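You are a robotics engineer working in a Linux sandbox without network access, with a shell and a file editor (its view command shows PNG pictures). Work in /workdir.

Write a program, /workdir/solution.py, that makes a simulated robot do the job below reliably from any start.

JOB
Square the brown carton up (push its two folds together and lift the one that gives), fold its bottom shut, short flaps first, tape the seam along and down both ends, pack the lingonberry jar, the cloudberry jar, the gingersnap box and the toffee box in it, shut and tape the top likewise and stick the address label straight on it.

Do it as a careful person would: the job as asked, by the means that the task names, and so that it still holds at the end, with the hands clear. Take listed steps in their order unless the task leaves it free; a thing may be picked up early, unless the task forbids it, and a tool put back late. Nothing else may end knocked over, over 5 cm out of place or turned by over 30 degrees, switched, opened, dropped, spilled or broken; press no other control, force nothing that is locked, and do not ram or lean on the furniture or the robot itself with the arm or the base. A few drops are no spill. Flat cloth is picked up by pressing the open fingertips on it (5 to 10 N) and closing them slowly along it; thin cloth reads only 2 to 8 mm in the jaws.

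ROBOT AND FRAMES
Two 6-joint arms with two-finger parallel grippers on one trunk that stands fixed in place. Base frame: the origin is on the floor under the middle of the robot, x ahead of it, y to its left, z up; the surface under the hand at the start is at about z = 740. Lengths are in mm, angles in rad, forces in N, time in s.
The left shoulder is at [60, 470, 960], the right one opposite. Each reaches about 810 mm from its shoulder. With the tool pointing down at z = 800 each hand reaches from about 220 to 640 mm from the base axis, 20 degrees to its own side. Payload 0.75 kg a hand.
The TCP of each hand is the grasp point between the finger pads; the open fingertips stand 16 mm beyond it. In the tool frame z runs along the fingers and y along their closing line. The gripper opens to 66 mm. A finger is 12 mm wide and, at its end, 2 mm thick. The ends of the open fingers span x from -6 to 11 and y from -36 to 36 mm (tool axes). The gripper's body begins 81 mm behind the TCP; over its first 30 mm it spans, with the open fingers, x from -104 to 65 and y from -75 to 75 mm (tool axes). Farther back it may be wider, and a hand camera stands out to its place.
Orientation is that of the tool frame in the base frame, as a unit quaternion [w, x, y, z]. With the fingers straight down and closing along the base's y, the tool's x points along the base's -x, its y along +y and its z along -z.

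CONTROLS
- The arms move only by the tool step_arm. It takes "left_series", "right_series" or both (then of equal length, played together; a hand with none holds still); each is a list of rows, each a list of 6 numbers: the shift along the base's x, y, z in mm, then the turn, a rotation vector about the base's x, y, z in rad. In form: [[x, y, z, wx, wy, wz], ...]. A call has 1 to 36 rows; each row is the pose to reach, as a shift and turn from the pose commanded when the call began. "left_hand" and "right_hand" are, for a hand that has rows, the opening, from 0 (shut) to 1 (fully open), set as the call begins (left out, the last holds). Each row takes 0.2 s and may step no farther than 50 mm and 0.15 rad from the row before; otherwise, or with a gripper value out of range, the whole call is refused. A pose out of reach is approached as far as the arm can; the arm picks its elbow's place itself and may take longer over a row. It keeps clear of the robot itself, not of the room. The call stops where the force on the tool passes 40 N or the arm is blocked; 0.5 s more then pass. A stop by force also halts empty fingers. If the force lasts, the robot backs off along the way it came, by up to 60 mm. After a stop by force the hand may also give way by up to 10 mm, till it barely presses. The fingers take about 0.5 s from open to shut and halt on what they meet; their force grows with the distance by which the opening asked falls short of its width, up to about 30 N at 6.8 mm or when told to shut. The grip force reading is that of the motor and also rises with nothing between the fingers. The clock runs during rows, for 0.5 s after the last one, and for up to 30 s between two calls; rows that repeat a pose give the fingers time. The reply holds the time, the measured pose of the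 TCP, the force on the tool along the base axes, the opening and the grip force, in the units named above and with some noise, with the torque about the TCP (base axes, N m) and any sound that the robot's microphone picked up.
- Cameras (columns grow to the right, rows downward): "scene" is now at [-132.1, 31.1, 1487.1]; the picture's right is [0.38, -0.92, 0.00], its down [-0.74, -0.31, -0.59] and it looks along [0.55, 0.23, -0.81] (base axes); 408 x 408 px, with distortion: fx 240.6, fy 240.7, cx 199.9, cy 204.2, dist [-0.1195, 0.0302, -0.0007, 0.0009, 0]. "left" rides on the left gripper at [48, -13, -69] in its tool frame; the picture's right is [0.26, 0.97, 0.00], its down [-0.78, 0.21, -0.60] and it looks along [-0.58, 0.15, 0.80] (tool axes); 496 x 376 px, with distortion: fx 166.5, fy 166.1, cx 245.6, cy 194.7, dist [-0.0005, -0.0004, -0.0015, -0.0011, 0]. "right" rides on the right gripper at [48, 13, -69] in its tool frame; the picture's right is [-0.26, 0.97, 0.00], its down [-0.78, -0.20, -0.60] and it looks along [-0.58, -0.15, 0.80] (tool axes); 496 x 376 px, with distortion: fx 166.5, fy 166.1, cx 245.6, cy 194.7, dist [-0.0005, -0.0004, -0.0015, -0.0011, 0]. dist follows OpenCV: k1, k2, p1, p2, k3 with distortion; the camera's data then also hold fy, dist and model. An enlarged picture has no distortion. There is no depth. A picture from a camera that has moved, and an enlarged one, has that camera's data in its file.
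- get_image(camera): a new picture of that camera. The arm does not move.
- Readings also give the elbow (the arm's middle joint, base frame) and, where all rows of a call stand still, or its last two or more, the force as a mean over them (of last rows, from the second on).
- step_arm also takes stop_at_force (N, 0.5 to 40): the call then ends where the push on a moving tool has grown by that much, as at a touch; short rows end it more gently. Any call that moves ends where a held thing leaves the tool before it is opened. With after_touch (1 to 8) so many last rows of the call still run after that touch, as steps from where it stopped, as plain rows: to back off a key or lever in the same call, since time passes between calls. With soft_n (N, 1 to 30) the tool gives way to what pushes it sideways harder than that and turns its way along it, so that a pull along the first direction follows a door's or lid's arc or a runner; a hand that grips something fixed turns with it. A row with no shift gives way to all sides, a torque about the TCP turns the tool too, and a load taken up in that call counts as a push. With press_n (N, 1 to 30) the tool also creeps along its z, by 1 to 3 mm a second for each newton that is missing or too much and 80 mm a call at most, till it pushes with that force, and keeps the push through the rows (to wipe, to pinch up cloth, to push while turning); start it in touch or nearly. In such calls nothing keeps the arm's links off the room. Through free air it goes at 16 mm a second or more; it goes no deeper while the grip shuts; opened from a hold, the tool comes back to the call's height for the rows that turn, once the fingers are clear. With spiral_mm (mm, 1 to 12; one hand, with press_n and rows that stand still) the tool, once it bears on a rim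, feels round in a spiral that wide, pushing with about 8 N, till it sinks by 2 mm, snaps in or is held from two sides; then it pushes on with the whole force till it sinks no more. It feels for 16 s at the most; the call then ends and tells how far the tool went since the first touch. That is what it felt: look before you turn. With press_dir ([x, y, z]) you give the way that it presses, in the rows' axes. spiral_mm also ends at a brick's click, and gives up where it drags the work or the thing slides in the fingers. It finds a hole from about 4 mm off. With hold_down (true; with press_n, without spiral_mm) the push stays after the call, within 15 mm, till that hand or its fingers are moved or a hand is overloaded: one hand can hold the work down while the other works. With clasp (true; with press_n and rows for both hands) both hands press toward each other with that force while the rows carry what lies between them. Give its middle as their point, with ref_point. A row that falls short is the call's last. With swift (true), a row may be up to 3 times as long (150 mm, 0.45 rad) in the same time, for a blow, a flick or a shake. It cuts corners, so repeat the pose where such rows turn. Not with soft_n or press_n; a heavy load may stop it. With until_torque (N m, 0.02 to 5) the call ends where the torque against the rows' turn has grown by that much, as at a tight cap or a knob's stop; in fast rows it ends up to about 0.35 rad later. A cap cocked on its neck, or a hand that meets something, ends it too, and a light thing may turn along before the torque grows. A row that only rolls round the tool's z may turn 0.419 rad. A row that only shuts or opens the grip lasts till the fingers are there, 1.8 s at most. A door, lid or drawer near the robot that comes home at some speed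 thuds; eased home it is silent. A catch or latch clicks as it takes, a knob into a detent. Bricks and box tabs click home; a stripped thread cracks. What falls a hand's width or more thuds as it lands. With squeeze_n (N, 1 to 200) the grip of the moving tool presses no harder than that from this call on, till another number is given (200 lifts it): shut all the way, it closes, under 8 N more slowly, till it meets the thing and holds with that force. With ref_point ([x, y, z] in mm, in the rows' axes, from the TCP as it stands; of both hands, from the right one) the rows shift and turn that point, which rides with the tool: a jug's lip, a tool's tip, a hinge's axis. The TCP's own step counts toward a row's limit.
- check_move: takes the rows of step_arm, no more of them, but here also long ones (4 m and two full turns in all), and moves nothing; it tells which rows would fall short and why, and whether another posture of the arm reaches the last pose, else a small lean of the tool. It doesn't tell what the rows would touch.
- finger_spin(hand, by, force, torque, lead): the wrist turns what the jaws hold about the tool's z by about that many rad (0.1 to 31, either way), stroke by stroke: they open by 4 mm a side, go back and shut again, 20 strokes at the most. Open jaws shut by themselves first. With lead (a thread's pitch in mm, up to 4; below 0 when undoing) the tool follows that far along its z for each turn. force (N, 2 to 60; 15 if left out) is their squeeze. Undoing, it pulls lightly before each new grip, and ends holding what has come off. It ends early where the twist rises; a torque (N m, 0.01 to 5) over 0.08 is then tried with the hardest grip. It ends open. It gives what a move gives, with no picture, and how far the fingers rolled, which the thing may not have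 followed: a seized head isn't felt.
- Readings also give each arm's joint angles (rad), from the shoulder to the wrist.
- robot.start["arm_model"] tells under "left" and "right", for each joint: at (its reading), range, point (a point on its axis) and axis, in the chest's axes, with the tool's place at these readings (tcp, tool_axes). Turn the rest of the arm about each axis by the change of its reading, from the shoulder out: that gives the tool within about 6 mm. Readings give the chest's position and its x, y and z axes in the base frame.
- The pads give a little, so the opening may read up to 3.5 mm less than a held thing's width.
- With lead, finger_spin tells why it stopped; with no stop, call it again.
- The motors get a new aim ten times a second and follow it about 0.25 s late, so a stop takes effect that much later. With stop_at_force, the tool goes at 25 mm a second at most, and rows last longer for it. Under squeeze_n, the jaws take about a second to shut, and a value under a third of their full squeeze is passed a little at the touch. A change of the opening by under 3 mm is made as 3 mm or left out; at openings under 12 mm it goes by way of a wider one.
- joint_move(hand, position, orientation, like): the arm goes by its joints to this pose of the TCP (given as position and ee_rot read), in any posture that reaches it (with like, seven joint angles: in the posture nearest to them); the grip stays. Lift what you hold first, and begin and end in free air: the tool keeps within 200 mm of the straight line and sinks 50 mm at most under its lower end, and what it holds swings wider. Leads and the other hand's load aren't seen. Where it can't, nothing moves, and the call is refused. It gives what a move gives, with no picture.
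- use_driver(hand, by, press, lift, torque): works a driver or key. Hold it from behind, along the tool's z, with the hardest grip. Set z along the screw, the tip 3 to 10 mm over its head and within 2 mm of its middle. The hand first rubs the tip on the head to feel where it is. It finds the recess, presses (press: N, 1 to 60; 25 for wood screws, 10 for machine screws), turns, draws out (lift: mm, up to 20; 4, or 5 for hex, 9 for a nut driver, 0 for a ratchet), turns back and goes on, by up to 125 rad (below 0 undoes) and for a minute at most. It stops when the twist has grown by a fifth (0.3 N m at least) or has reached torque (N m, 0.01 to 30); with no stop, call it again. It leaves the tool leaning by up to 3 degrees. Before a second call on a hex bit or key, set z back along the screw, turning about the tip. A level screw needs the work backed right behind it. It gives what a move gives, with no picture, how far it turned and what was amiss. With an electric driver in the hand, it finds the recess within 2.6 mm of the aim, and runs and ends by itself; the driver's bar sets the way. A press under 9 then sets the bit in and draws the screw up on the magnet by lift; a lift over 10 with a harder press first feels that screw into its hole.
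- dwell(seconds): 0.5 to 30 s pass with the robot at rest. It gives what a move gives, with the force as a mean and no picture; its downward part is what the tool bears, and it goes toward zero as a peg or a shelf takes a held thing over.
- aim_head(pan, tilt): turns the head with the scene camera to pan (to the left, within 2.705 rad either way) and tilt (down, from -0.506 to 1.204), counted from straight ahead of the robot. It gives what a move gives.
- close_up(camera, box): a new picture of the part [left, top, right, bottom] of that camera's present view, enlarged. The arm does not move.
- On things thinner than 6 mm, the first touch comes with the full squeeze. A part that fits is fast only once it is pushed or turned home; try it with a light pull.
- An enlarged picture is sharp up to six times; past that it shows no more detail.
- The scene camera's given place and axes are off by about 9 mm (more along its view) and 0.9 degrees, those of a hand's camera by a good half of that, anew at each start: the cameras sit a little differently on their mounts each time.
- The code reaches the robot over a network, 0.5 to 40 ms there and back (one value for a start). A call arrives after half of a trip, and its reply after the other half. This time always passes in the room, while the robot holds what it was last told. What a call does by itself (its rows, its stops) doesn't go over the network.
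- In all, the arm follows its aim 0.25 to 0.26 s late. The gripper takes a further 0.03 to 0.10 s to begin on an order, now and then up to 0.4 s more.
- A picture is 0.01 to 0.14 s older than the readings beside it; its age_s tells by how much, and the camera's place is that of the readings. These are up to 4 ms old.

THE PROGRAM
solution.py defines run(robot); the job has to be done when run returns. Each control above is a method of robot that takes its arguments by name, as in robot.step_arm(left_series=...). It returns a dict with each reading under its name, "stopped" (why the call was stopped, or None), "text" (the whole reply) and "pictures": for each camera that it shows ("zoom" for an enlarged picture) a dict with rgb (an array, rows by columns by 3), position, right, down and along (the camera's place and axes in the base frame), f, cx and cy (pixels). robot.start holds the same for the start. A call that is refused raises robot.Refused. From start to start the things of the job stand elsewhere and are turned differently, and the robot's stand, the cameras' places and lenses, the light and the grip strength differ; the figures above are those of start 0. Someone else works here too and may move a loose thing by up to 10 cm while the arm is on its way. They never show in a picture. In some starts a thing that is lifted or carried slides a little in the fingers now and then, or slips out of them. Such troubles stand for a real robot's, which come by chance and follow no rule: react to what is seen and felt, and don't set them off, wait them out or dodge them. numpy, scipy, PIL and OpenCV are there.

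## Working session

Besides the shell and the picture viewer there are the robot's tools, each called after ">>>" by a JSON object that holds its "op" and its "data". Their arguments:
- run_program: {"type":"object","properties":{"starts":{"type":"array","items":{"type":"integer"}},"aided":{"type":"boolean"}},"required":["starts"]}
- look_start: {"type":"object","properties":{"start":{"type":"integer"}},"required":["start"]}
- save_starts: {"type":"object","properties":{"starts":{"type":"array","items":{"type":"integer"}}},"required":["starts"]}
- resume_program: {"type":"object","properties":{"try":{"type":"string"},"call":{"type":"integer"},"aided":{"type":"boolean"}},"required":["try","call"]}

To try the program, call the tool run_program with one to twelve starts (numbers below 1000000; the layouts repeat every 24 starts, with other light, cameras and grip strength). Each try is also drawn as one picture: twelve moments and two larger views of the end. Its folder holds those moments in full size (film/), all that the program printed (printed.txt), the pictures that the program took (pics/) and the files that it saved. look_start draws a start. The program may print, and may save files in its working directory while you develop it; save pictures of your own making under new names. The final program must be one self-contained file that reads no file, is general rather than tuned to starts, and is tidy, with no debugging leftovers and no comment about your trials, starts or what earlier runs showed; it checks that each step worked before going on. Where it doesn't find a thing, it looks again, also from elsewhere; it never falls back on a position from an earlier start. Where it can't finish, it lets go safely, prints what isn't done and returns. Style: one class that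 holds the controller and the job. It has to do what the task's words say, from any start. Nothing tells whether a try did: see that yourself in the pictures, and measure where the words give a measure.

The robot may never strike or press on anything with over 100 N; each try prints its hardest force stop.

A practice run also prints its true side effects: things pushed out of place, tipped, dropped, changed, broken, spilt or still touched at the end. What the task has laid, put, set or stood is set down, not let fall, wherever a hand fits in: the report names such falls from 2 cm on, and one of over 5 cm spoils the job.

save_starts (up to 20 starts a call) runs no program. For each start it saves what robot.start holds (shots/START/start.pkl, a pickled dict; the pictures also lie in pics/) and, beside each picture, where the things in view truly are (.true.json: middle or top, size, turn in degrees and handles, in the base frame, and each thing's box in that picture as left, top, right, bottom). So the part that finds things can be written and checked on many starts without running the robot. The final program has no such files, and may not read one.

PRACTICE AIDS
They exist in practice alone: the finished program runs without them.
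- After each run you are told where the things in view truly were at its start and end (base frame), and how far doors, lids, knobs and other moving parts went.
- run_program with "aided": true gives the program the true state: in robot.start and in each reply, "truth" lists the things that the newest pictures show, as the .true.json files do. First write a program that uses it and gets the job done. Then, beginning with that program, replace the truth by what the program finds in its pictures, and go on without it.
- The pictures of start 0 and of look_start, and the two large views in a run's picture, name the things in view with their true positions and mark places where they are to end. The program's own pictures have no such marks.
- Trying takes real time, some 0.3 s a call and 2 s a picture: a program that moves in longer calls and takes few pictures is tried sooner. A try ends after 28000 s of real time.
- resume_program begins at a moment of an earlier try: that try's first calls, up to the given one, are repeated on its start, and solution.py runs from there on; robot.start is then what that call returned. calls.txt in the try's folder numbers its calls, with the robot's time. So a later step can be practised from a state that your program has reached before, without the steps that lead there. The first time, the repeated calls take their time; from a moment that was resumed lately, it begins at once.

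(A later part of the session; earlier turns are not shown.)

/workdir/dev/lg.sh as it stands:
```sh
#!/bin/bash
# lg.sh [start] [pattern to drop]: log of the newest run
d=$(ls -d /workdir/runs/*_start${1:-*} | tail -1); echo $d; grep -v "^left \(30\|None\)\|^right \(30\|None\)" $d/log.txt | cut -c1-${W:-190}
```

>>> {"op": "run_program", "data": {"starts": [132,133,134,135,136,137], "aided": true}}

```text
start 132: the program ran to its end; ended at 351 s after 182 calls; force stops 0; side effects: parcel gun is still touched; parcel back bottom is still touched; parcel front bottom is still touched; picture: runs/077_start132/film.png
truly, at the start (base frame, mm): brown carton middle [307.0, -49.0, 742.0], turned -79.0 degrees; lingonberry jar middle [232.0, 338.0, 781.0], turned 84.0 degrees; brown carton inside top [263.0, -58.0, 813.0], turned -79.0 degrees; cloudberry jar middle [244.0, 447.0, 781.0], turned 84.0 degrees; gingersnap box middle [318.0, 328.0, 768.0], turned 84.0 degrees; toffee box middle [331.0, 438.0, 765.0], turned 84.0 degrees; address label middle [446.0, 340.0, 815.0], turned -113.0 degrees; brown carton left wall middle [301.0, -20.0, 748.0], turned to 2.0 degrees (shut 90.0, open 0.0); brown carton left bottom flap middle [220.0, -35.0, 748.0], turned to 0.0 degrees (shut 90.0, open 0.0); brown carton left top flap middle [382.0, -4.0, 748.0], turned to 0.0 degrees (shut 90.0, open 0.0); brown carton front bottom flap middle [222.0, -66.0, 742.0], turned to 0.0 degrees (shut 90.0, open 0.0); brown carton front top flap middle [392.0, -33.0, 742.0], turned to 0.0 degrees (shut 90.0, open 0.0); brown carton back wall middle [333.0, -187.0, 751.0], turned to 178.0 degrees (shut 90.0, open 0.0); brown carton back bottom flap middle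 [248.0, -203.0, 751.0], turned to 0.0 degrees (shut 90.0, open 0.0); brown carton back top flap middle [418.0, -171.0, 751.0], turned to 0.0 degrees (shut 90.0, open 0.0); label feeder middle [470.0, 330.0, 777.0], turned -113.0 degrees
truly, at the end (base frame, mm): brown carton middle [317.0, -104.0, 861.0], turned -84.0 degrees; lingonberry jar middle [232.0, 338.0, 781.0], turned 84.0 degrees; brown carton inside top [388.0, -97.0, 906.0], turned -84.0 degrees; cloudberry jar middle [244.0, 447.0, 781.0], turned 84.0 degrees; gingersnap box middle [318.0, 328.0, 768.0], turned 84.0 degrees; toffee box middle [331.0, 438.0, 765.0], turned 84.0 degrees; address label middle [446.0, 340.0, 815.0], turned -113.0 degrees; blue tape gun middle [410.0, -330.0, 945.0], turned 93.0 degrees; brown carton back bottom flap middle [460.0, -82.0, 948.0], turned to -2.2 degrees (shut 90.0, open 0.0); brown carton left bottom flap middle [383.0, -27.0, 907.0], turned to 92.2 degrees (shut 90.0, open 0.0); brown carton front bottom flap middle [319.0, -104.0, 948.0], turned to 2.8 degrees (shut 90.0, open 0.0); brown carton right bottom flap middle [393.0, -159.0, 909.0], turned to 89.2 degrees (shut 90.0, open 0.0); brown carton back wall middle [459.0, -83.0, 861.0], turned to 87.4 degrees (shut 90.0, open 0.0); brown carton left wall middle [377.0, 8.0, 861.0], turned to 92.6 degrees (shut 90.0, open 0.0); brown carton right wall middle [399.0, -195.0, 861.0], turned to 92.6 degrees (shut 90.0, open 0.0); brown carton back top flap middle [458.0, -83.0, 775.0], turned to 1.5 degrees (shut 90.0, open 0.0)
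truly, parts that move: brown carton left wall turns from 90 (shut) to 0 (open) degrees: 2 at the start, 2 to 135.1 on the way, 92.6 at the end; brown carton left bottom flap turns from 90 (shut) to 0 (open) degrees: 0 at the start, 0 to 157.3 on the way, 92.2 at the end; brown carton left top flap turns from 90 (shut) to 0 (open) degrees: 0 at the start, 0 to 0 on the way, 0 at the end; brown carton front bottom flap turns from 90 (shut) to 0 (open) degrees: 0 at the start, 0 to 2.8 on the way, 2.8 at the end; brown carton front top flap turns from 90 (shut) to 0 (open) degrees: 0 at the start, -0.6 to 0.3 on the way, -0.6 at the end; brown carton back wall turns from 90 (shut) to 0 (open) degrees: 178 at the start, 45 to 178 on the way, 87.4 at the end; brown carton back bottom flap turns from 90 (shut) to 0 (open) degrees: 0 at the start, -2.2 to 1.2 on the way, -2.2 at the end; brown carton back top flap turns from 90 (shut) to 0 (open) degrees: 0 at the start, -1.7 to 1.6 on the way, 1.5 at the end
EXC Failed('the tape does not take') [('run', 2118), ('run', 2144), ('tape_end', 1615), ('tape', 1588), ('stick', 1566)]

start 133: the program ran to its end; ended at 209 s after 106 calls; force stops 0; side effects: none; picture: runs/077_start133/film.png
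truly, at the start (base frame, mm): brown carton middle [348.0, -205.0, 742.0], turned -83.0 degrees; lingonberry jar middle [304.0, -1.0, 781.0], turned 94.0 degrees; brown carton inside top [303.0, -210.0, 813.0], turned -83.0 degrees; cloudberry jar middle [296.0, 109.0, 781.0], turned 94.0 degrees; gingersnap box middle [391.0, 5.0, 768.0], turned 94.0 degrees; toffee box middle [383.0, 115.0, 765.0], turned 94.0 degrees; address label middle [504.0, 106.0, 815.0], turned -87.0 degrees; preserve board middle [342.0, 57.0, 744.0], turned 94.0 degrees; brown carton left wall middle [344.0, -175.0, 748.0], turned to 2.0 degrees (shut 90.0, open 0.0); brown carton back wall middle [365.0, -344.0, 751.0], turned to 178.0 degrees (shut 90.0, open 0.0); brown carton left bottom flap middle [262.0, -185.0, 748.0], turned to 0.0 degrees (shut 90.0, open 0.0); brown carton front bottom flap middle [262.0, -216.0, 742.0], turned to 0.0 degrees (shut 90.0, open 0.0); brown carton back bottom flap middle [279.0, -354.0, 751.0], turned to 0.0 degrees (shut 90.0, open 0.0); brown carton left top flap middle [426.0, -165.0, 748.0], turned to 0.0 degrees (shut 90.0, open 0.0); brown carton front top flap middle [433.0, -194.0, 742.0], turned to 0.0 degrees (shut 90.0, open 0.0); brown carton back top flap middle [451.0, -333.0, 751.0], turned to 0.0 degrees (shut 90.0, open 0.0)
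truly, at the end (base frame, mm): brown carton middle [455.0, -195.0, 742.0], turned -72.0 degrees; lingonberry jar middle [304.0, -1.0, 781.0], turned 94.0 degrees; brown carton inside top [413.0, -209.0, 813.0], turned -72.0 degrees; cloudberry jar middle [296.0, 109.0, 781.0], turned 94.0 degrees; gingersnap box middle [391.0, 5.0, 768.0], turned 94.0 degrees; toffee box middle [383.0, 115.0, 765.0], turned 94.0 degrees; address label middle [504.0, 106.0, 815.0], turned -87.0 degrees; blue tape gun middle [383.0, -573.0, 769.0], turned 12.0 degrees; brown carton back bottom flap middle [417.0, -355.0, 751.0], turned to 0.0 degrees (shut 90.0, open 0.0); brown carton back wall middle [499.0, -328.0, 751.0], turned to 178.0 degrees (shut 90.0, open 0.0)
truly, parts that move: brown carton left wall turns from 90 (shut) to 0 (open) degrees: 2 at the start, 2 to 2 on the way, 2 at the end; brown carton back wall turns from 90 (shut) to 0 (open) degrees: 178 at the start, 178 to 178 on the way, 178 at the end; brown carton left bottom flap turns from 90 (shut) to 0 (open) degrees: 0 at the start, 0 to 0 on the way, 0 at the end; brown carton front bottom flap turns from 90 (shut) to 0 (open) degrees: 0 at the start, 0 to 0.1 on the way, 0.1 at the end; brown carton back bottom flap turns from 90 (shut) to 0 (open) degrees: 0 at the start, 0 to 0 on the way, 0 at the end; brown carton left top flap turns from 90 (shut) to 0 (open) degrees: 0 at the start, 0 to 0 on the way, 0 at the end; brown carton front top flap turns from 90 (shut) to 0 (open) degrees: 0 at the start, 0 to 0.1 on the way, 0.1 at the end; brown carton back top flap turns from 90 (shut) to 0 (open) degrees: 0 at the start, 0 to 0 on the way, 0 at the end
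EXC Failed('there is no room to drag the carton') [('run', 2144), ('square_up', 1403), ('make_room', 1398), ('drag', 1328), ('pick', 1308)]

start 134: the program ran to its end; ended at 310 s after 170 calls; force stops 0; side effects: parcel gun is still touched; parcel front bottom is still touched; picture: runs/077_start134/film.png
truly, at the start (base frame, mm): brown carton middle [413.0, -78.0, 742.0], turned -80.0 degrees; lingonberry jar middle [403.0, 296.0, 781.0], turned -87.0 degrees; brown carton inside top [369.0, -85.0, 813.0], turned -80.0 degrees; cloudberry jar middle [409.0, 186.0, 781.0], turned -87.0 degrees; gingersnap box middle [317.0, 292.0, 768.0], turned -87.0 degrees; toffee box middle [322.0, 182.0, 765.0], turned -87.0 degrees; address label middle [529.0, 271.0, 815.0], turned -111.0 degrees; brown carton left bottom flap middle [327.0, -62.0, 748.0], turned to 0.0 degrees (shut 90.0, open 0.0); brown carton left wall middle [408.0, -48.0, 748.0], turned to 2.0 degrees (shut 90.0, open 0.0); brown carton front bottom flap middle [328.0, -92.0, 742.0], turned to 0.0 degrees (shut 90.0, open 0.0); brown carton left top flap middle [490.0, -35.0, 748.0], turned to 0.0 degrees (shut 90.0, open 0.0); preserve board middle [364.0, 239.0, 744.0], turned -87.0 degrees; brown carton front top flap middle [499.0, -64.0, 742.0], turned to 0.0 degrees (shut 90.0, open 0.0); brown carton back bottom flap middle [352.0, -230.0, 751.0], turned to 0.0 degrees (shut 90.0, open 0.0); brown carton back wall middle [437.0, -216.0, 751.0], turned to 178.0 degrees (shut 90.0, open 0.0); label feeder middle [553.0, 262.0, 777.0], turned -111.0 degrees
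truly, at the end (base frame, mm): brown carton middle [309.0, -100.0, 861.0], turned -82.0 degrees; lingonberry jar middle [403.0, 296.0, 781.0], turned -87.0 degrees; brown carton inside top [380.0, -90.0, 906.0], turned -82.0 degrees; cloudberry jar middle [409.0, 186.0, 781.0], turned -87.0 degrees; gingersnap box middle [317.0, 292.0, 768.0], turned -87.0 degrees; toffee box middle [322.0, 182.0, 765.0], turned -87.0 degrees; address label middle [529.0, 271.0, 815.0], turned -111.0 degrees; brown carton left bottom flap middle [372.0, -21.0, 907.0], turned to 92.0 degrees (shut 90.0, open 0.0); brown carton front bottom flap middle [311.0, -99.0, 948.0], turned to 3.5 degrees (shut 90.0, open 0.0); blue tape gun middle [410.0, -324.0, 943.0], turned 97.0 degrees; brown carton back bottom flap middle [451.0, -74.0, 948.0], turned to -1.3 degrees (shut 90.0, open 0.0); brown carton right bottom flap middle [387.0, -153.0, 907.0], turned to 91.2 degrees (shut 90.0, open 0.0); brown carton back wall middle [450.0, -74.0, 862.0], turned to 87.4 degrees (shut 90.0, open 0.0); brown carton left wall middle [366.0, 14.0, 861.0], turned to 92.6 degrees (shut 90.0, open 0.0); brown carton right wall middle [393.0, -188.0, 861.0], turned to 92.6 degrees (shut 90.0, open 0.0); brown carton front top flap middle [309.0, -100.0, 775.0], turned to -0.6 degrees (shut 90.0, open 0.0)
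truly, parts that move: brown carton left bottom flap turns from 90 (shut) to 0 (open) degrees: 0 at the start, 0 to 156.9 on the way, 92 at the end; brown carton left wall turns from 90 (shut) to 0 (open) degrees: 2 at the start, 2 to 135 on the way, 92.6 at the end; brown carton front bottom flap turns from 90 (shut) to 0 (open) degrees: 0 at the start, -1.5 to 3.5 on the way, 3.5 at the end; brown carton left top flap turns from 90 (shut) to 0 (open) degrees: 0 at the start, 0 to 0 on the way, 0 at the end; brown carton front top flap turns from 90 (shut) to 0 (open) degrees: 0 at the start, -0.7 to 0.1 on the way, -0.6 at the end; brown carton back bottom flap turns from 90 (shut) to 0 (open) degrees: 0 at the start, -1.5 to 0.2 on the way, -1.3 at the end; brown carton back wall turns from 90 (shut) to 0 (open) degrees: 178 at the start, 45 to 178 on the way, 87.4 at the end; brown carton back top flap turns from 90 (shut) to 0 (open) degrees: 0 at the start, 0 to 1.5 on the way, 1.4 at the end
EXC Failed('the tape does not take') [('run', 2118), ('run', 2144), ('tape_end', 1615), ('tape', 1588), ('stick', 1566)]

start 135: the program ran to its end; ended at 207 s after 94 calls; force stops 0; side effects: none; picture: runs/077_start135/film.png
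truly, at the start (base frame, mm): brown carton middle [337.0, -141.0, 742.0], turned -82.0 degrees; lingonberry jar middle [389.0, 210.0, 781.0], turned -84.0 degrees; brown carton inside top [293.0, -147.0, 813.0], turned -82.0 degrees; cloudberry jar middle [401.0, 101.0, 781.0], turned -84.0 degrees; gingersnap box middle [303.0, 201.0, 768.0], turned -84.0 degrees; toffee box middle [315.0, 91.0, 765.0], turned -84.0 degrees; address label middle [519.0, 170.0, 815.0], turned -92.0 degrees; brown carton left wall middle [333.0, -111.0, 748.0], turned to 2.0 degrees (shut 90.0, open 0.0); brown carton left bottom flap middle [251.0, -122.0, 748.0], turned to 0.0 degrees (shut 90.0, open 0.0); brown carton front bottom flap middle [252.0, -153.0, 742.0], turned to 0.0 degrees (shut 90.0, open 0.0); brown carton left top flap middle [415.0, -100.0, 748.0], turned to 0.0 degrees (shut 90.0, open 0.0); brown carton front top flap middle [423.0, -129.0, 742.0], turned to 0.0 degrees (shut 90.0, open 0.0); brown carton back wall middle [356.0, -280.0, 751.0], turned to 178.0 degrees (shut 90.0, open 0.0); brown carton back bottom flap middle [270.0, -291.0, 751.0], turned to 0.0 degrees (shut 90.0, open 0.0); brown carton back top flap middle [442.0, -268.0, 751.0], turned to 0.0 degrees (shut 90.0, open 0.0); preserve board middle [353.0, 151.0, 744.0], turned -84.0 degrees
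truly, at the end (base frame, mm): brown carton middle [381.0, -142.0, 742.0], turned -72.0 degrees; lingonberry jar middle [389.0, 210.0, 781.0], turned -84.0 degrees; brown carton inside top [339.0, -156.0, 813.0], turned -72.0 degrees; cloudberry jar middle [401.0, 101.0, 781.0], turned -84.0 degrees; gingersnap box middle [303.0, 201.0, 768.0], turned -84.0 degrees; toffee box middle [315.0, 91.0, 765.0], turned -84.0 degrees; address label middle [519.0, 170.0, 815.0], turned -92.0 degrees; blue tape gun middle [410.0, -475.0, 769.0], turned -2.0 degrees; brown carton right bottom flap middle [336.0, -268.0, 813.0], turned to 1.4 degrees (shut 90.0, open 0.0); brown carton back bottom flap middle [302.0, -177.0, 885.0], turned to -0.2 degrees (shut 90.0, open 0.0); brown carton right wall middle [415.0, -242.0, 813.0], turned to 86.4 degrees (shut 90.0, open 0.0); brown carton back wall middle [384.0, -150.0, 885.0], turned to 93.6 degrees (shut 90.0, open 0.0)
truly, parts that move: brown carton left wall turns from 90 (shut) to 0 (open) degrees: 2 at the start, 2 to 135.1 on the way, 86.4 at the end; brown carton left bottom flap turns from 90 (shut) to 0 (open) degrees: 0 at the start, 0 to 2.9 on the way, 1.4 at the end; brown carton front bottom flap turns from 90 (shut) to 0 (open) degrees: 0 at the start, 0 to 0.5 on the way, 0.2 at the end; brown carton left top flap turns from 90 (shut) to 0 (open) degrees: 0 at the start, 0 to 0 on the way, 0 at the end; brown carton front top flap turns from 90 (shut) to 0 (open) degrees: 0 at the start, 0 to 1.1 on the way, 1.1 at the end; brown carton back wall turns from 90 (shut) to 0 (open) degrees: 178 at the start, 45 to 178 on the way, 93.6 at the end; brown carton back bottom flap turns from 90 (shut) to 0 (open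) degrees: 0 at the start, -0.4 to 0 on the way, -0.2 at the end; brown carton back top flap turns from 90 (shut) to 0 (open) degrees: 0 at the start, 0 to 0 on the way, 0 at the end
EXC Failed('there is no room to carry the carton') [('run', 2144), ('<lambda>', 2141), ('stand_up', 1454), ('carry', 1434), ('pick', 1308)]

start 136: the program ran to its end; ended at 310 s after 167 calls; force stops 0; side effects: none; picture: runs/077_start136/film.png
truly, at the start (base frame, mm): brown carton middle [347.0, -224.0, 742.0], turned -119.0 degrees; lingonberry jar middle [326.0, 111.0, 781.0], turned -89.0 degrees; brown carton inside top [308.0, -203.0, 813.0], turned -119.0 degrees; cloudberry jar middle [329.0, 1.0, 781.0], turned -89.0 degrees; gingersnap box middle [239.0, 109.0, 768.0], turned -89.0 degrees; toffee box middle [242.0, -1.0, 765.0], turned -89.0 degrees; address label middle [474.0, 16.0, 815.0], turned -78.0 degrees; brown carton back top flap middle [355.0, -389.0, 751.0], turned to 0.0 degrees (shut 90.0, open 0.0); brown carton front top flap middle [423.0, -266.0, 742.0], turned to 0.0 degrees (shut 90.0, open 0.0); brown carton left top flap middle [434.0, -238.0, 748.0], turned to 0.0 degrees (shut 90.0, open 0.0); brown carton back wall middle [280.0, -347.0, 751.0], turned to 178.0 degrees (shut 90.0, open 0.0); brown carton left wall middle [362.0, -198.0, 748.0], turned to 2.0 degrees (shut 90.0, open 0.0); parcel leaflet middle [705.0, -279.0, 873.0], turned -94.0 degrees; preserve board middle [286.0, 55.0, 744.0], turned -89.0 degrees; brown carton back bottom flap middle [204.0, -305.0, 751.0], turned to 0.0 degrees (shut 90.0, open 0.0); brown carton front bottom flap middle [271.0, -183.0, 742.0], turned to 0.0 degrees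 (shut 90.0, open 0.0)
truly, at the end (base frame, mm): brown carton middle [433.0, -161.0, 742.0], turned -90.0 degrees; lingonberry jar middle [327.0, 116.0, 781.0], turned -89.0 degrees; brown carton inside top [389.0, -162.0, 813.0], turned -90.0 degrees; cloudberry jar middle [329.0, 6.0, 781.0], turned -89.0 degrees; gingersnap box middle [240.0, 115.0, 768.0], turned -89.0 degrees; toffee box middle [242.0, 5.0, 765.0], turned -89.0 degrees; address label middle [474.0, 16.0, 815.0], turned -78.0 degrees; blue tape gun middle [370.0, -685.0, 769.0], turned 8.0 degrees; brown carton right bottom flap middle [352.0, -332.0, 744.0], turned to 0.1 degrees (shut 90.0, open 0.0); brown carton back bottom flap middle [348.0, -302.0, 750.0], turned to 0.1 degrees (shut 90.0, open 0.0); brown carton back wall middle [434.0, -301.0, 751.0], turned to 178.0 degrees (shut 90.0, open 0.0)
truly, parts that move: brown carton back top flap turns from 90 (shut) to 0 (open) degrees: 0 at the start, 0 to 0.1 on the way, 0.1 at the end; brown carton front top flap turns from 90 (shut) to 0 (open) degrees: 0 at the start, 0 to 0.1 on the way, 0.1 at the end; brown carton left top flap turns from 90 (shut) to 0 (open) degrees: 0 at the start, 0 to 0 on the way, 0 at the end; brown carton back wall turns from 90 (shut) to 0 (open) degrees: 178 at the start, 178 to 178 on the way, 178 at the end; brown carton left wall turns from 90 (shut) to 0 (open) degrees: 2 at the start, 2 to 2 on the way, 2 at the end; brown carton back bottom flap turns from 90 (shut) to 0 (open) degrees: 0 at the start, 0 to 0.1 on the way, 0.1 at the end; brown carton front bottom flap turns from 90 (shut) to 0 (open) degrees: 0 at the start, 0 to 0.2 on the way, 0.2 at the end; brown carton left bottom flap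 turns from 90 (shut) to 0 (open) degrees: 0 at the start, 0 to 0 on the way, 0 at the end
EXC Failed('there is no room to square the carton up') [('run', 2118), ('run', 2144), ('square_up', 1404), ('pick', 1308)]

start 137: the program ran to its end; ended at 369 s after 176 calls; force stops 0; side effects: parcel gun is still touched; parcel back bottom is still touched; parcel front bottom is still touched; picture: runs/077_start137/film.png
truly, at the start (base frame, mm): brown carton middle [320.0, -175.0, 742.0], turned -73.0 degrees; lingonberry jar middle [326.0, 196.0, 781.0], turned -87.0 degrees; brown carton inside top [277.0, -189.0, 813.0], turned -73.0 degrees; cloudberry jar middle [331.0, 87.0, 781.0], turned -87.0 degrees; gingersnap box middle [239.0, 192.0, 768.0], turned -87.0 degrees; toffee box middle [244.0, 83.0, 765.0], turned -87.0 degrees; address label middle [446.0, 111.0, 815.0], turned -115.0 degrees; brown carton left wall middle [311.0, -147.0, 748.0], turned to 2.0 degrees (shut 90.0, open 0.0); brown carton left top flap middle [389.0, -122.0, 748.0], turned to 0.0 degrees (shut 90.0, open 0.0); brown carton front top flap middle [402.0, -150.0, 742.0], turned to 0.0 degrees (shut 90.0, open 0.0); brown carton left bottom flap middle [232.0, -171.0, 748.0], turned to 0.0 degrees (shut 90.0, open 0.0); brown carton front bottom flap middle [237.0, -201.0, 742.0], turned to 0.0 degrees (shut 90.0, open 0.0); brown carton back wall middle [362.0, -309.0, 751.0], turned to 178.0 degrees (shut 90.0, open 0.0); brown carton back top flap middle [444.0, -283.0, 751.0], turned to 0.0 degrees (shut 90.0, open 0.0); preserve board middle [286.0, 140.0, 744.0], turned -87.0 degrees; brown carton back bottom flap middle [279.0, -335.0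, 751.0], turned to 0.0 degrees (shut 90.0, open 0.0)
truly, at the end (base frame, mm): brown carton middle [332.0, -88.0, 861.0], turned -94.0 degrees; lingonberry jar middle [326.0, 196.0, 781.0], turned -87.0 degrees; brown carton inside top [404.0, -92.0, 906.0], turned -94.0 degrees; cloudberry jar middle [331.0, 87.0, 781.0], turned -87.0 degrees; gingersnap box middle [239.0, 192.0, 768.0], turned -87.0 degrees; toffee box middle [244.0, 83.0, 765.0], turned -87.0 degrees; address label middle [446.0, 111.0, 815.0], turned -115.0 degrees; blue tape gun middle [386.0, -306.0, 977.0], turned 85.0 degrees; brown carton left bottom flap middle [410.0, -23.0, 906.0], turned to 93.1 degrees (shut 90.0, open 0.0); brown carton front bottom flap middle [334.0, -88.0, 948.0], turned to 3.1 degrees (shut 90.0, open 0.0); brown carton back bottom flap middle [477.0, -91.0, 948.0], turned to -1.3 degrees (shut 90.0, open 0.0); brown carton right bottom flap middle [398.0, -155.0, 908.0], turned to 90.6 degrees (shut 90.0, open 0.0); brown carton back wall middle [476.0, -91.0, 862.0], turned to 87.4 degrees (shut 90.0, open 0.0); brown carton left wall middle [411.0, 12.0, 861.0], turned to 92.6 degrees (shut 90.0, open 0.0); brown carton right wall middle [398.0, -191.0, 861.0], turned to 92.6 degrees (shut 90.0, open 0.0); brown carton back top flap middle [475.0, -91.0, 775.0], turned to 1.5 degrees (shut 90.0, open 0.0)
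truly, parts that move: brown carton left wall turns from 90 (shut) to 0 (open) degrees: 2 at the start, 2 to 135 on the way, 92.6 at the end; brown carton left top flap turns from 90 (shut) to 0 (open) degrees: 0 at the start, 0 to 0 on the way, 0 at the end; brown carton front top flap turns from 90 (shut) to 0 (open) degrees: 0 at the start, -1 to 1.2 on the way, -1 at the end; brown carton left bottom flap turns from 90 (shut) to 0 (open) degrees: 0 at the start, 0 to 158.8 on the way, 93.1 at the end; brown carton front bottom flap turns from 90 (shut) to 0 (open) degrees: 0 at the start, 0 to 3.5 on the way, 3.1 at the end; brown carton back wall turns from 90 (shut) to 0 (open) degrees: 178 at the start, 45 to 178 on the way, 87.4 at the end; brown carton back top flap turns from 90 (shut) to 0 (open) degrees: 0 at the start, -2 to 1.8 on the way, 1.5 at the end; brown carton back bottom flap turns from 90 (shut) to 0 (open) degrees: 0 at the start, -1.7 to 2.8 on the way, -1.3 at the end
EXC Failed('the tape does not take') [('run', 2118), ('run', 2144), ('tape_end', 1615), ('tape', 1588), ('stick', 1566)]
```

```bash
cd /workdir/dev; for s in 132 133 135 136; do echo "--- $s"; W=170 ./lg.sh $s; done
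```

```text
--- 132
/workdir/runs/077_start132
ties [9, 9] miss 0.24 [  3.  -3.   5. -15.  18. -16.] [-8. -1. -2. 28. 24. 64.]
missing []
gauge [ 0.7  0.1 -2.5] [-0.4 -1.1 -0.2  0.9 11.9 -0.8 -0.   1.8  0.6  0.1]
46 68s carton [307.7 -47.9] -78 tilt 0 lean 2.0 [0. 0. 0. 0.]
saved cal at call 46
saved cal at call 46
== cal done, cpu 0
squaring place 8 [366.1 -10.7 740. ] -70.0 80
drag the carton {'left': (-40, 70, 0), 'right': (160, 70, 0)} 24
   level 1.5 -1.4
61 127s carton [363.3 -13.2] -69 tilt 0 lean 2.0 [0. 0. 0. 0.]
square the carton up {'left': (0, 62, 38), 'right': (0, 62, 0)} 7
   level 0.2 -0.9
   dwell [-97.5   5.8] [241.7  25.4] 339.9 F -20 28 9.6 fold z 35
   up [-93.6   6.2] [219.3  87. ] 323.2 F -24 8 37.7 fold z 123
96 over 172s ([415.3, -99.6, 777.0], np.float64(-61.3), 21) baBF=0 baTF=-1 baW=45 leBF=1 leTF=0 leW=135 riBF=0 riTF=0 riW=135
    lag [ -4.1 -13.3  19.4] [-12.3  11.4 -11.2]
   over 146 [-10.  23.  -4.] [  1. -16.  16.]
101 183s carton [ 410.3 -102.7] -64 tilt 0 lean 87.0 [0. 0. 0. 0.]
saved sq at call 101
== sq done, cpu 45
working place 16 [ 340. -100.  740.] -65.0
carry the carton 7 5
117 224s carton [ 339.9 -100.4] -63 tilt 90 lean 86.0 [ 0.4  0.  -1.3  1.4]
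carry the carton 0 29
129 245s carton [344.5 -97.7] -64 tilt 90 lean 85.8 [ 0.4  0.  -0.7  1.4]
saved st at call 129
== st done, cpu 8
fold the short flaps {'left': (0,), 'right': (0,)} 40
138 265s carton [345.  -99.6] -64 tilt 90 lean 88.6 [ 0.4 89.3 -0.7 92.3]
fold a long flap ('left', -1, 12, 50) 20
142 held 272s ([279.6, -129.2, 861.0], np.float64(-64.3), 90) baBF=0 baTF=0 baW=91 frBF=0 leBF=99 leW=88 riBF=100 riTF=0 riW=88
    lag [ 1.1  0.1 -2.5] [ 0.2  0.8 -2.5]
fold the other long flap (-12, 50) 31
151 298s carton [389.3 -89.4] -83 tilt 90 lean 91.7 [ 1.3 89.2 -0.8 92.2]
saved bot at call 151
== bot done, cpu 1
153 gun [344.5, -374.5, 769.0] 15.7 0
take the tape gun (12, -1) 11
tape the right end (-45, (-12, 0, 0, 45)) 27
167 338s carton [389.2 -91.3] -83 tilt 90 lean 92.6 [ 2.7 89.2 -2.2 92.2]
171  grasp: roller [175.5  32.3  20.9] turn [-0.  -5.2  0.2] q [ 22.   1. 156.  17. -68.  38.] w 22.0
EXC Failed('the tape does not take') [('run', 2118), ('run', 2144), ('tape_end', 1615), ('tape', 1588), ('stick', 1566)]
--- 133
/workdir/runs/077_start133
ties [9, 9] miss 0.23 [-9. -4.  6. 14. 10. 27.] [ -6.  -9.  13.  30. -10. -71.]
missing []
gauge [-0.1 -3.6  3.2] [-4.  -0.2 -0.2  0.6  0.  -1.4  0.8  0.4 -0.  -0.1]
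46 66s carton [ 344.1 -202.3] -83 tilt 0 lean 2.0 [0. 0. 0. 0.]
saved cal at call 46
saved cal at call 46
== cal done, cpu 0
squaring place 1 [ 441.6 -202.3  740. ] -83.1 45
drag the carton {'right': (80, 70, 0)} 40
   level -0.6
60 123s carton [ 442.1 -199.5] -82 tilt 0 lean 2.0 [0. 0. 0. 0.]
square the carton up {'left': (-25, 66, 38), 'right': (25, 62, 0)} 3
   level 7.5 2.6
   up [-96.2  12.1] [203.1  85.4] 312.1 F 14 -1 2.0 fold z 9
92 164s carton [ 431.2 -157.5] -76 tilt 0 lean 2.0 [0. 0. 0. 0.]
squaring place -5 [ 453.2 -197.5  740. ] -76.1 0
drag the carton {'right': (80, 70, 0)} 40
   level -0.4
106 209s carton [ 451.1 -192.5] -72 tilt 0 lean 2.0 [0. 0. 0. 0.]
drag the carton {'left': (-40, 45, 25), 'right': (160, 70, 0)} -16
EXC Failed('there is no room to drag the carton') [('run', 2144), ('square_up', 1403), ('make_room', 1398), ('drag', 1328), ('pick', 1308)]
--- 135
/workdir/runs/077_start135
ties [8, 9] miss 0.27 [  4.  -2.   6.   2. -38. -51.] [-12.  -3.   2.  23.  -4. -16.]
missing []
gauge [-0.5  1.1  1.6] [-0.2  0.   0.  -0.4  0.4 -3.3 -0.5  0.1  0.3  1. ]
46 65s carton [ 336.9 -142.2] -82 tilt 0 lean 2.0 [0. 0. 0. 0.]
saved cal at call 46
saved cal at call 46
== cal done, cpu 0
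squaring place 5 [ 386.1 -105.8  740. ] -70.0 0
square the carton up {'left': (0, 62, 38), 'right': (-25, 62, 20)} 7
   level 1.3 -0.3
   dwell [-108.8    3.6] [232.2  18.3] 342.5 F -22 29 6.4 fold z 23
   up [-106.8    4.1] [210.1  82.5] 327.9 F 6 5 35.2 fold z 116
77 over 142s ([369.8, -147.5, 776.0], np.float64(-77.5), 20) baBF=0 baTF=0 baW=45 frBF=0 leBF=2 leTF=0 leW=135 riBF=2 riW=135
    lag [-12.2 -21.4  23. ] [ -9.7   5.7 -10.7]
   over 146 [-5. 30. -8.] [ -8. -26.  26.]
82 154s carton [ 367.8 -148.5] -76 tilt 0 lean 87.9 [0. 0. 0. 0.]
saved sq at call 82
== sq done, cpu 89
working place 15 [ 340. -120.  740.] -65.0
carry the carton 0 -5
  >> 85 right hand out of reach, approached as far as the arm can: row 1 (row 1: the arm would meet the robot's body; short by 3.0 mm and 0.0 rad)
  >> 87 right hand out of reach, approached as far as the arm can: row 1 (row 1: the arm would meet the robot's body; short by 12.0 mm and 0.0 rad)
94 207s carton [ 380.9 -143.6] -72 tilt 0 lean 86.4 [0. 0. 0. 0.]
carry the carton 3 -29
EXC Failed('there is no room to carry the carton') [('run', 2144), ('<lambda>', 2141), ('stand_up', 1454), ('carry', 1434), ('pick', 1308)]
--- 136
/workdir/runs/077_start136
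ties [8, 9] miss 0.21 [-19.  -4.   3.  45.  30. -76.] [ -7.  -5.   6.  41.  -1. -40.]
missing []
gauge [-0.  -4.2  1.8] [-3.9  0.3  0.7 -1.2  0.2 -5.1 -0.4 -0.  -0.1  0.6]
46 66s carton [ 342.8 -222.3] -119 tilt 0 lean 2.0 [0. 0. 0. 0.]
saved cal at call 46
saved cal at call 46
== cal done, cpu 0
squaring place -7 [ 422.2 -194.6  740. ] -100.0 45
drag the carton {'left': (-40, 45, 50), 'right': (160, 55, 50)} -6
   level 5.4 -1.8
  >> 60 left hand out of reach, approached as far as the arm can: row 11 (row 11: joint 2 at its end (1 is at the shoulder); short by 7.0 mm and 0.017 rad)
67 140s carton [ 362.8 -203.3] -104 tilt 0 lean 2.0 [0. 0. 0. 0.]
square the carton up {'left': (-25, 66, 0), 'right': (0, 55, 0)} 1
   level 8.1 -0.3
   up [-94.7  10.8] [200.5  81.5] 304.5 F 18 -1 2.0 fold z 9
109 198s carton [ 383.8 -156.3] -96 tilt 0 lean 2.0 [0. 0. 0. 0.]
squaring place -4 [ 417.3 -216.3  740. ] -96.00000000000001 45
drag the carton {'right': (80, 70, 0)} 40
   level -0.3
124 249s carton [ 417.8 -212.3] -94 tilt 0 lean 2.0 [0. 0. 0. 0.]
square the carton up {'left': (-25, 66, 20), 'right': (0, 55, 0)} -2
   level 4.8 -0.0
   up [-94.7  10.8] [200.6  83. ] 304.9 F 23 -1 2.0 fold z 9
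167 310s carton [ 428.8 -159.3] -90 tilt 0 lean 2.0 [0. 0. 0. 0.]
squaring place -7 [ 430.  -179.3  740. ] -90.0 80
square the carton up {'left': (-25, 66, 0), 'right': (0, 55, 0)} -9
EXC Failed('there is no room to square the carton up') [('run', 2118), ('run', 2144), ('square_up', 1404), ('pick', 1308)]
```

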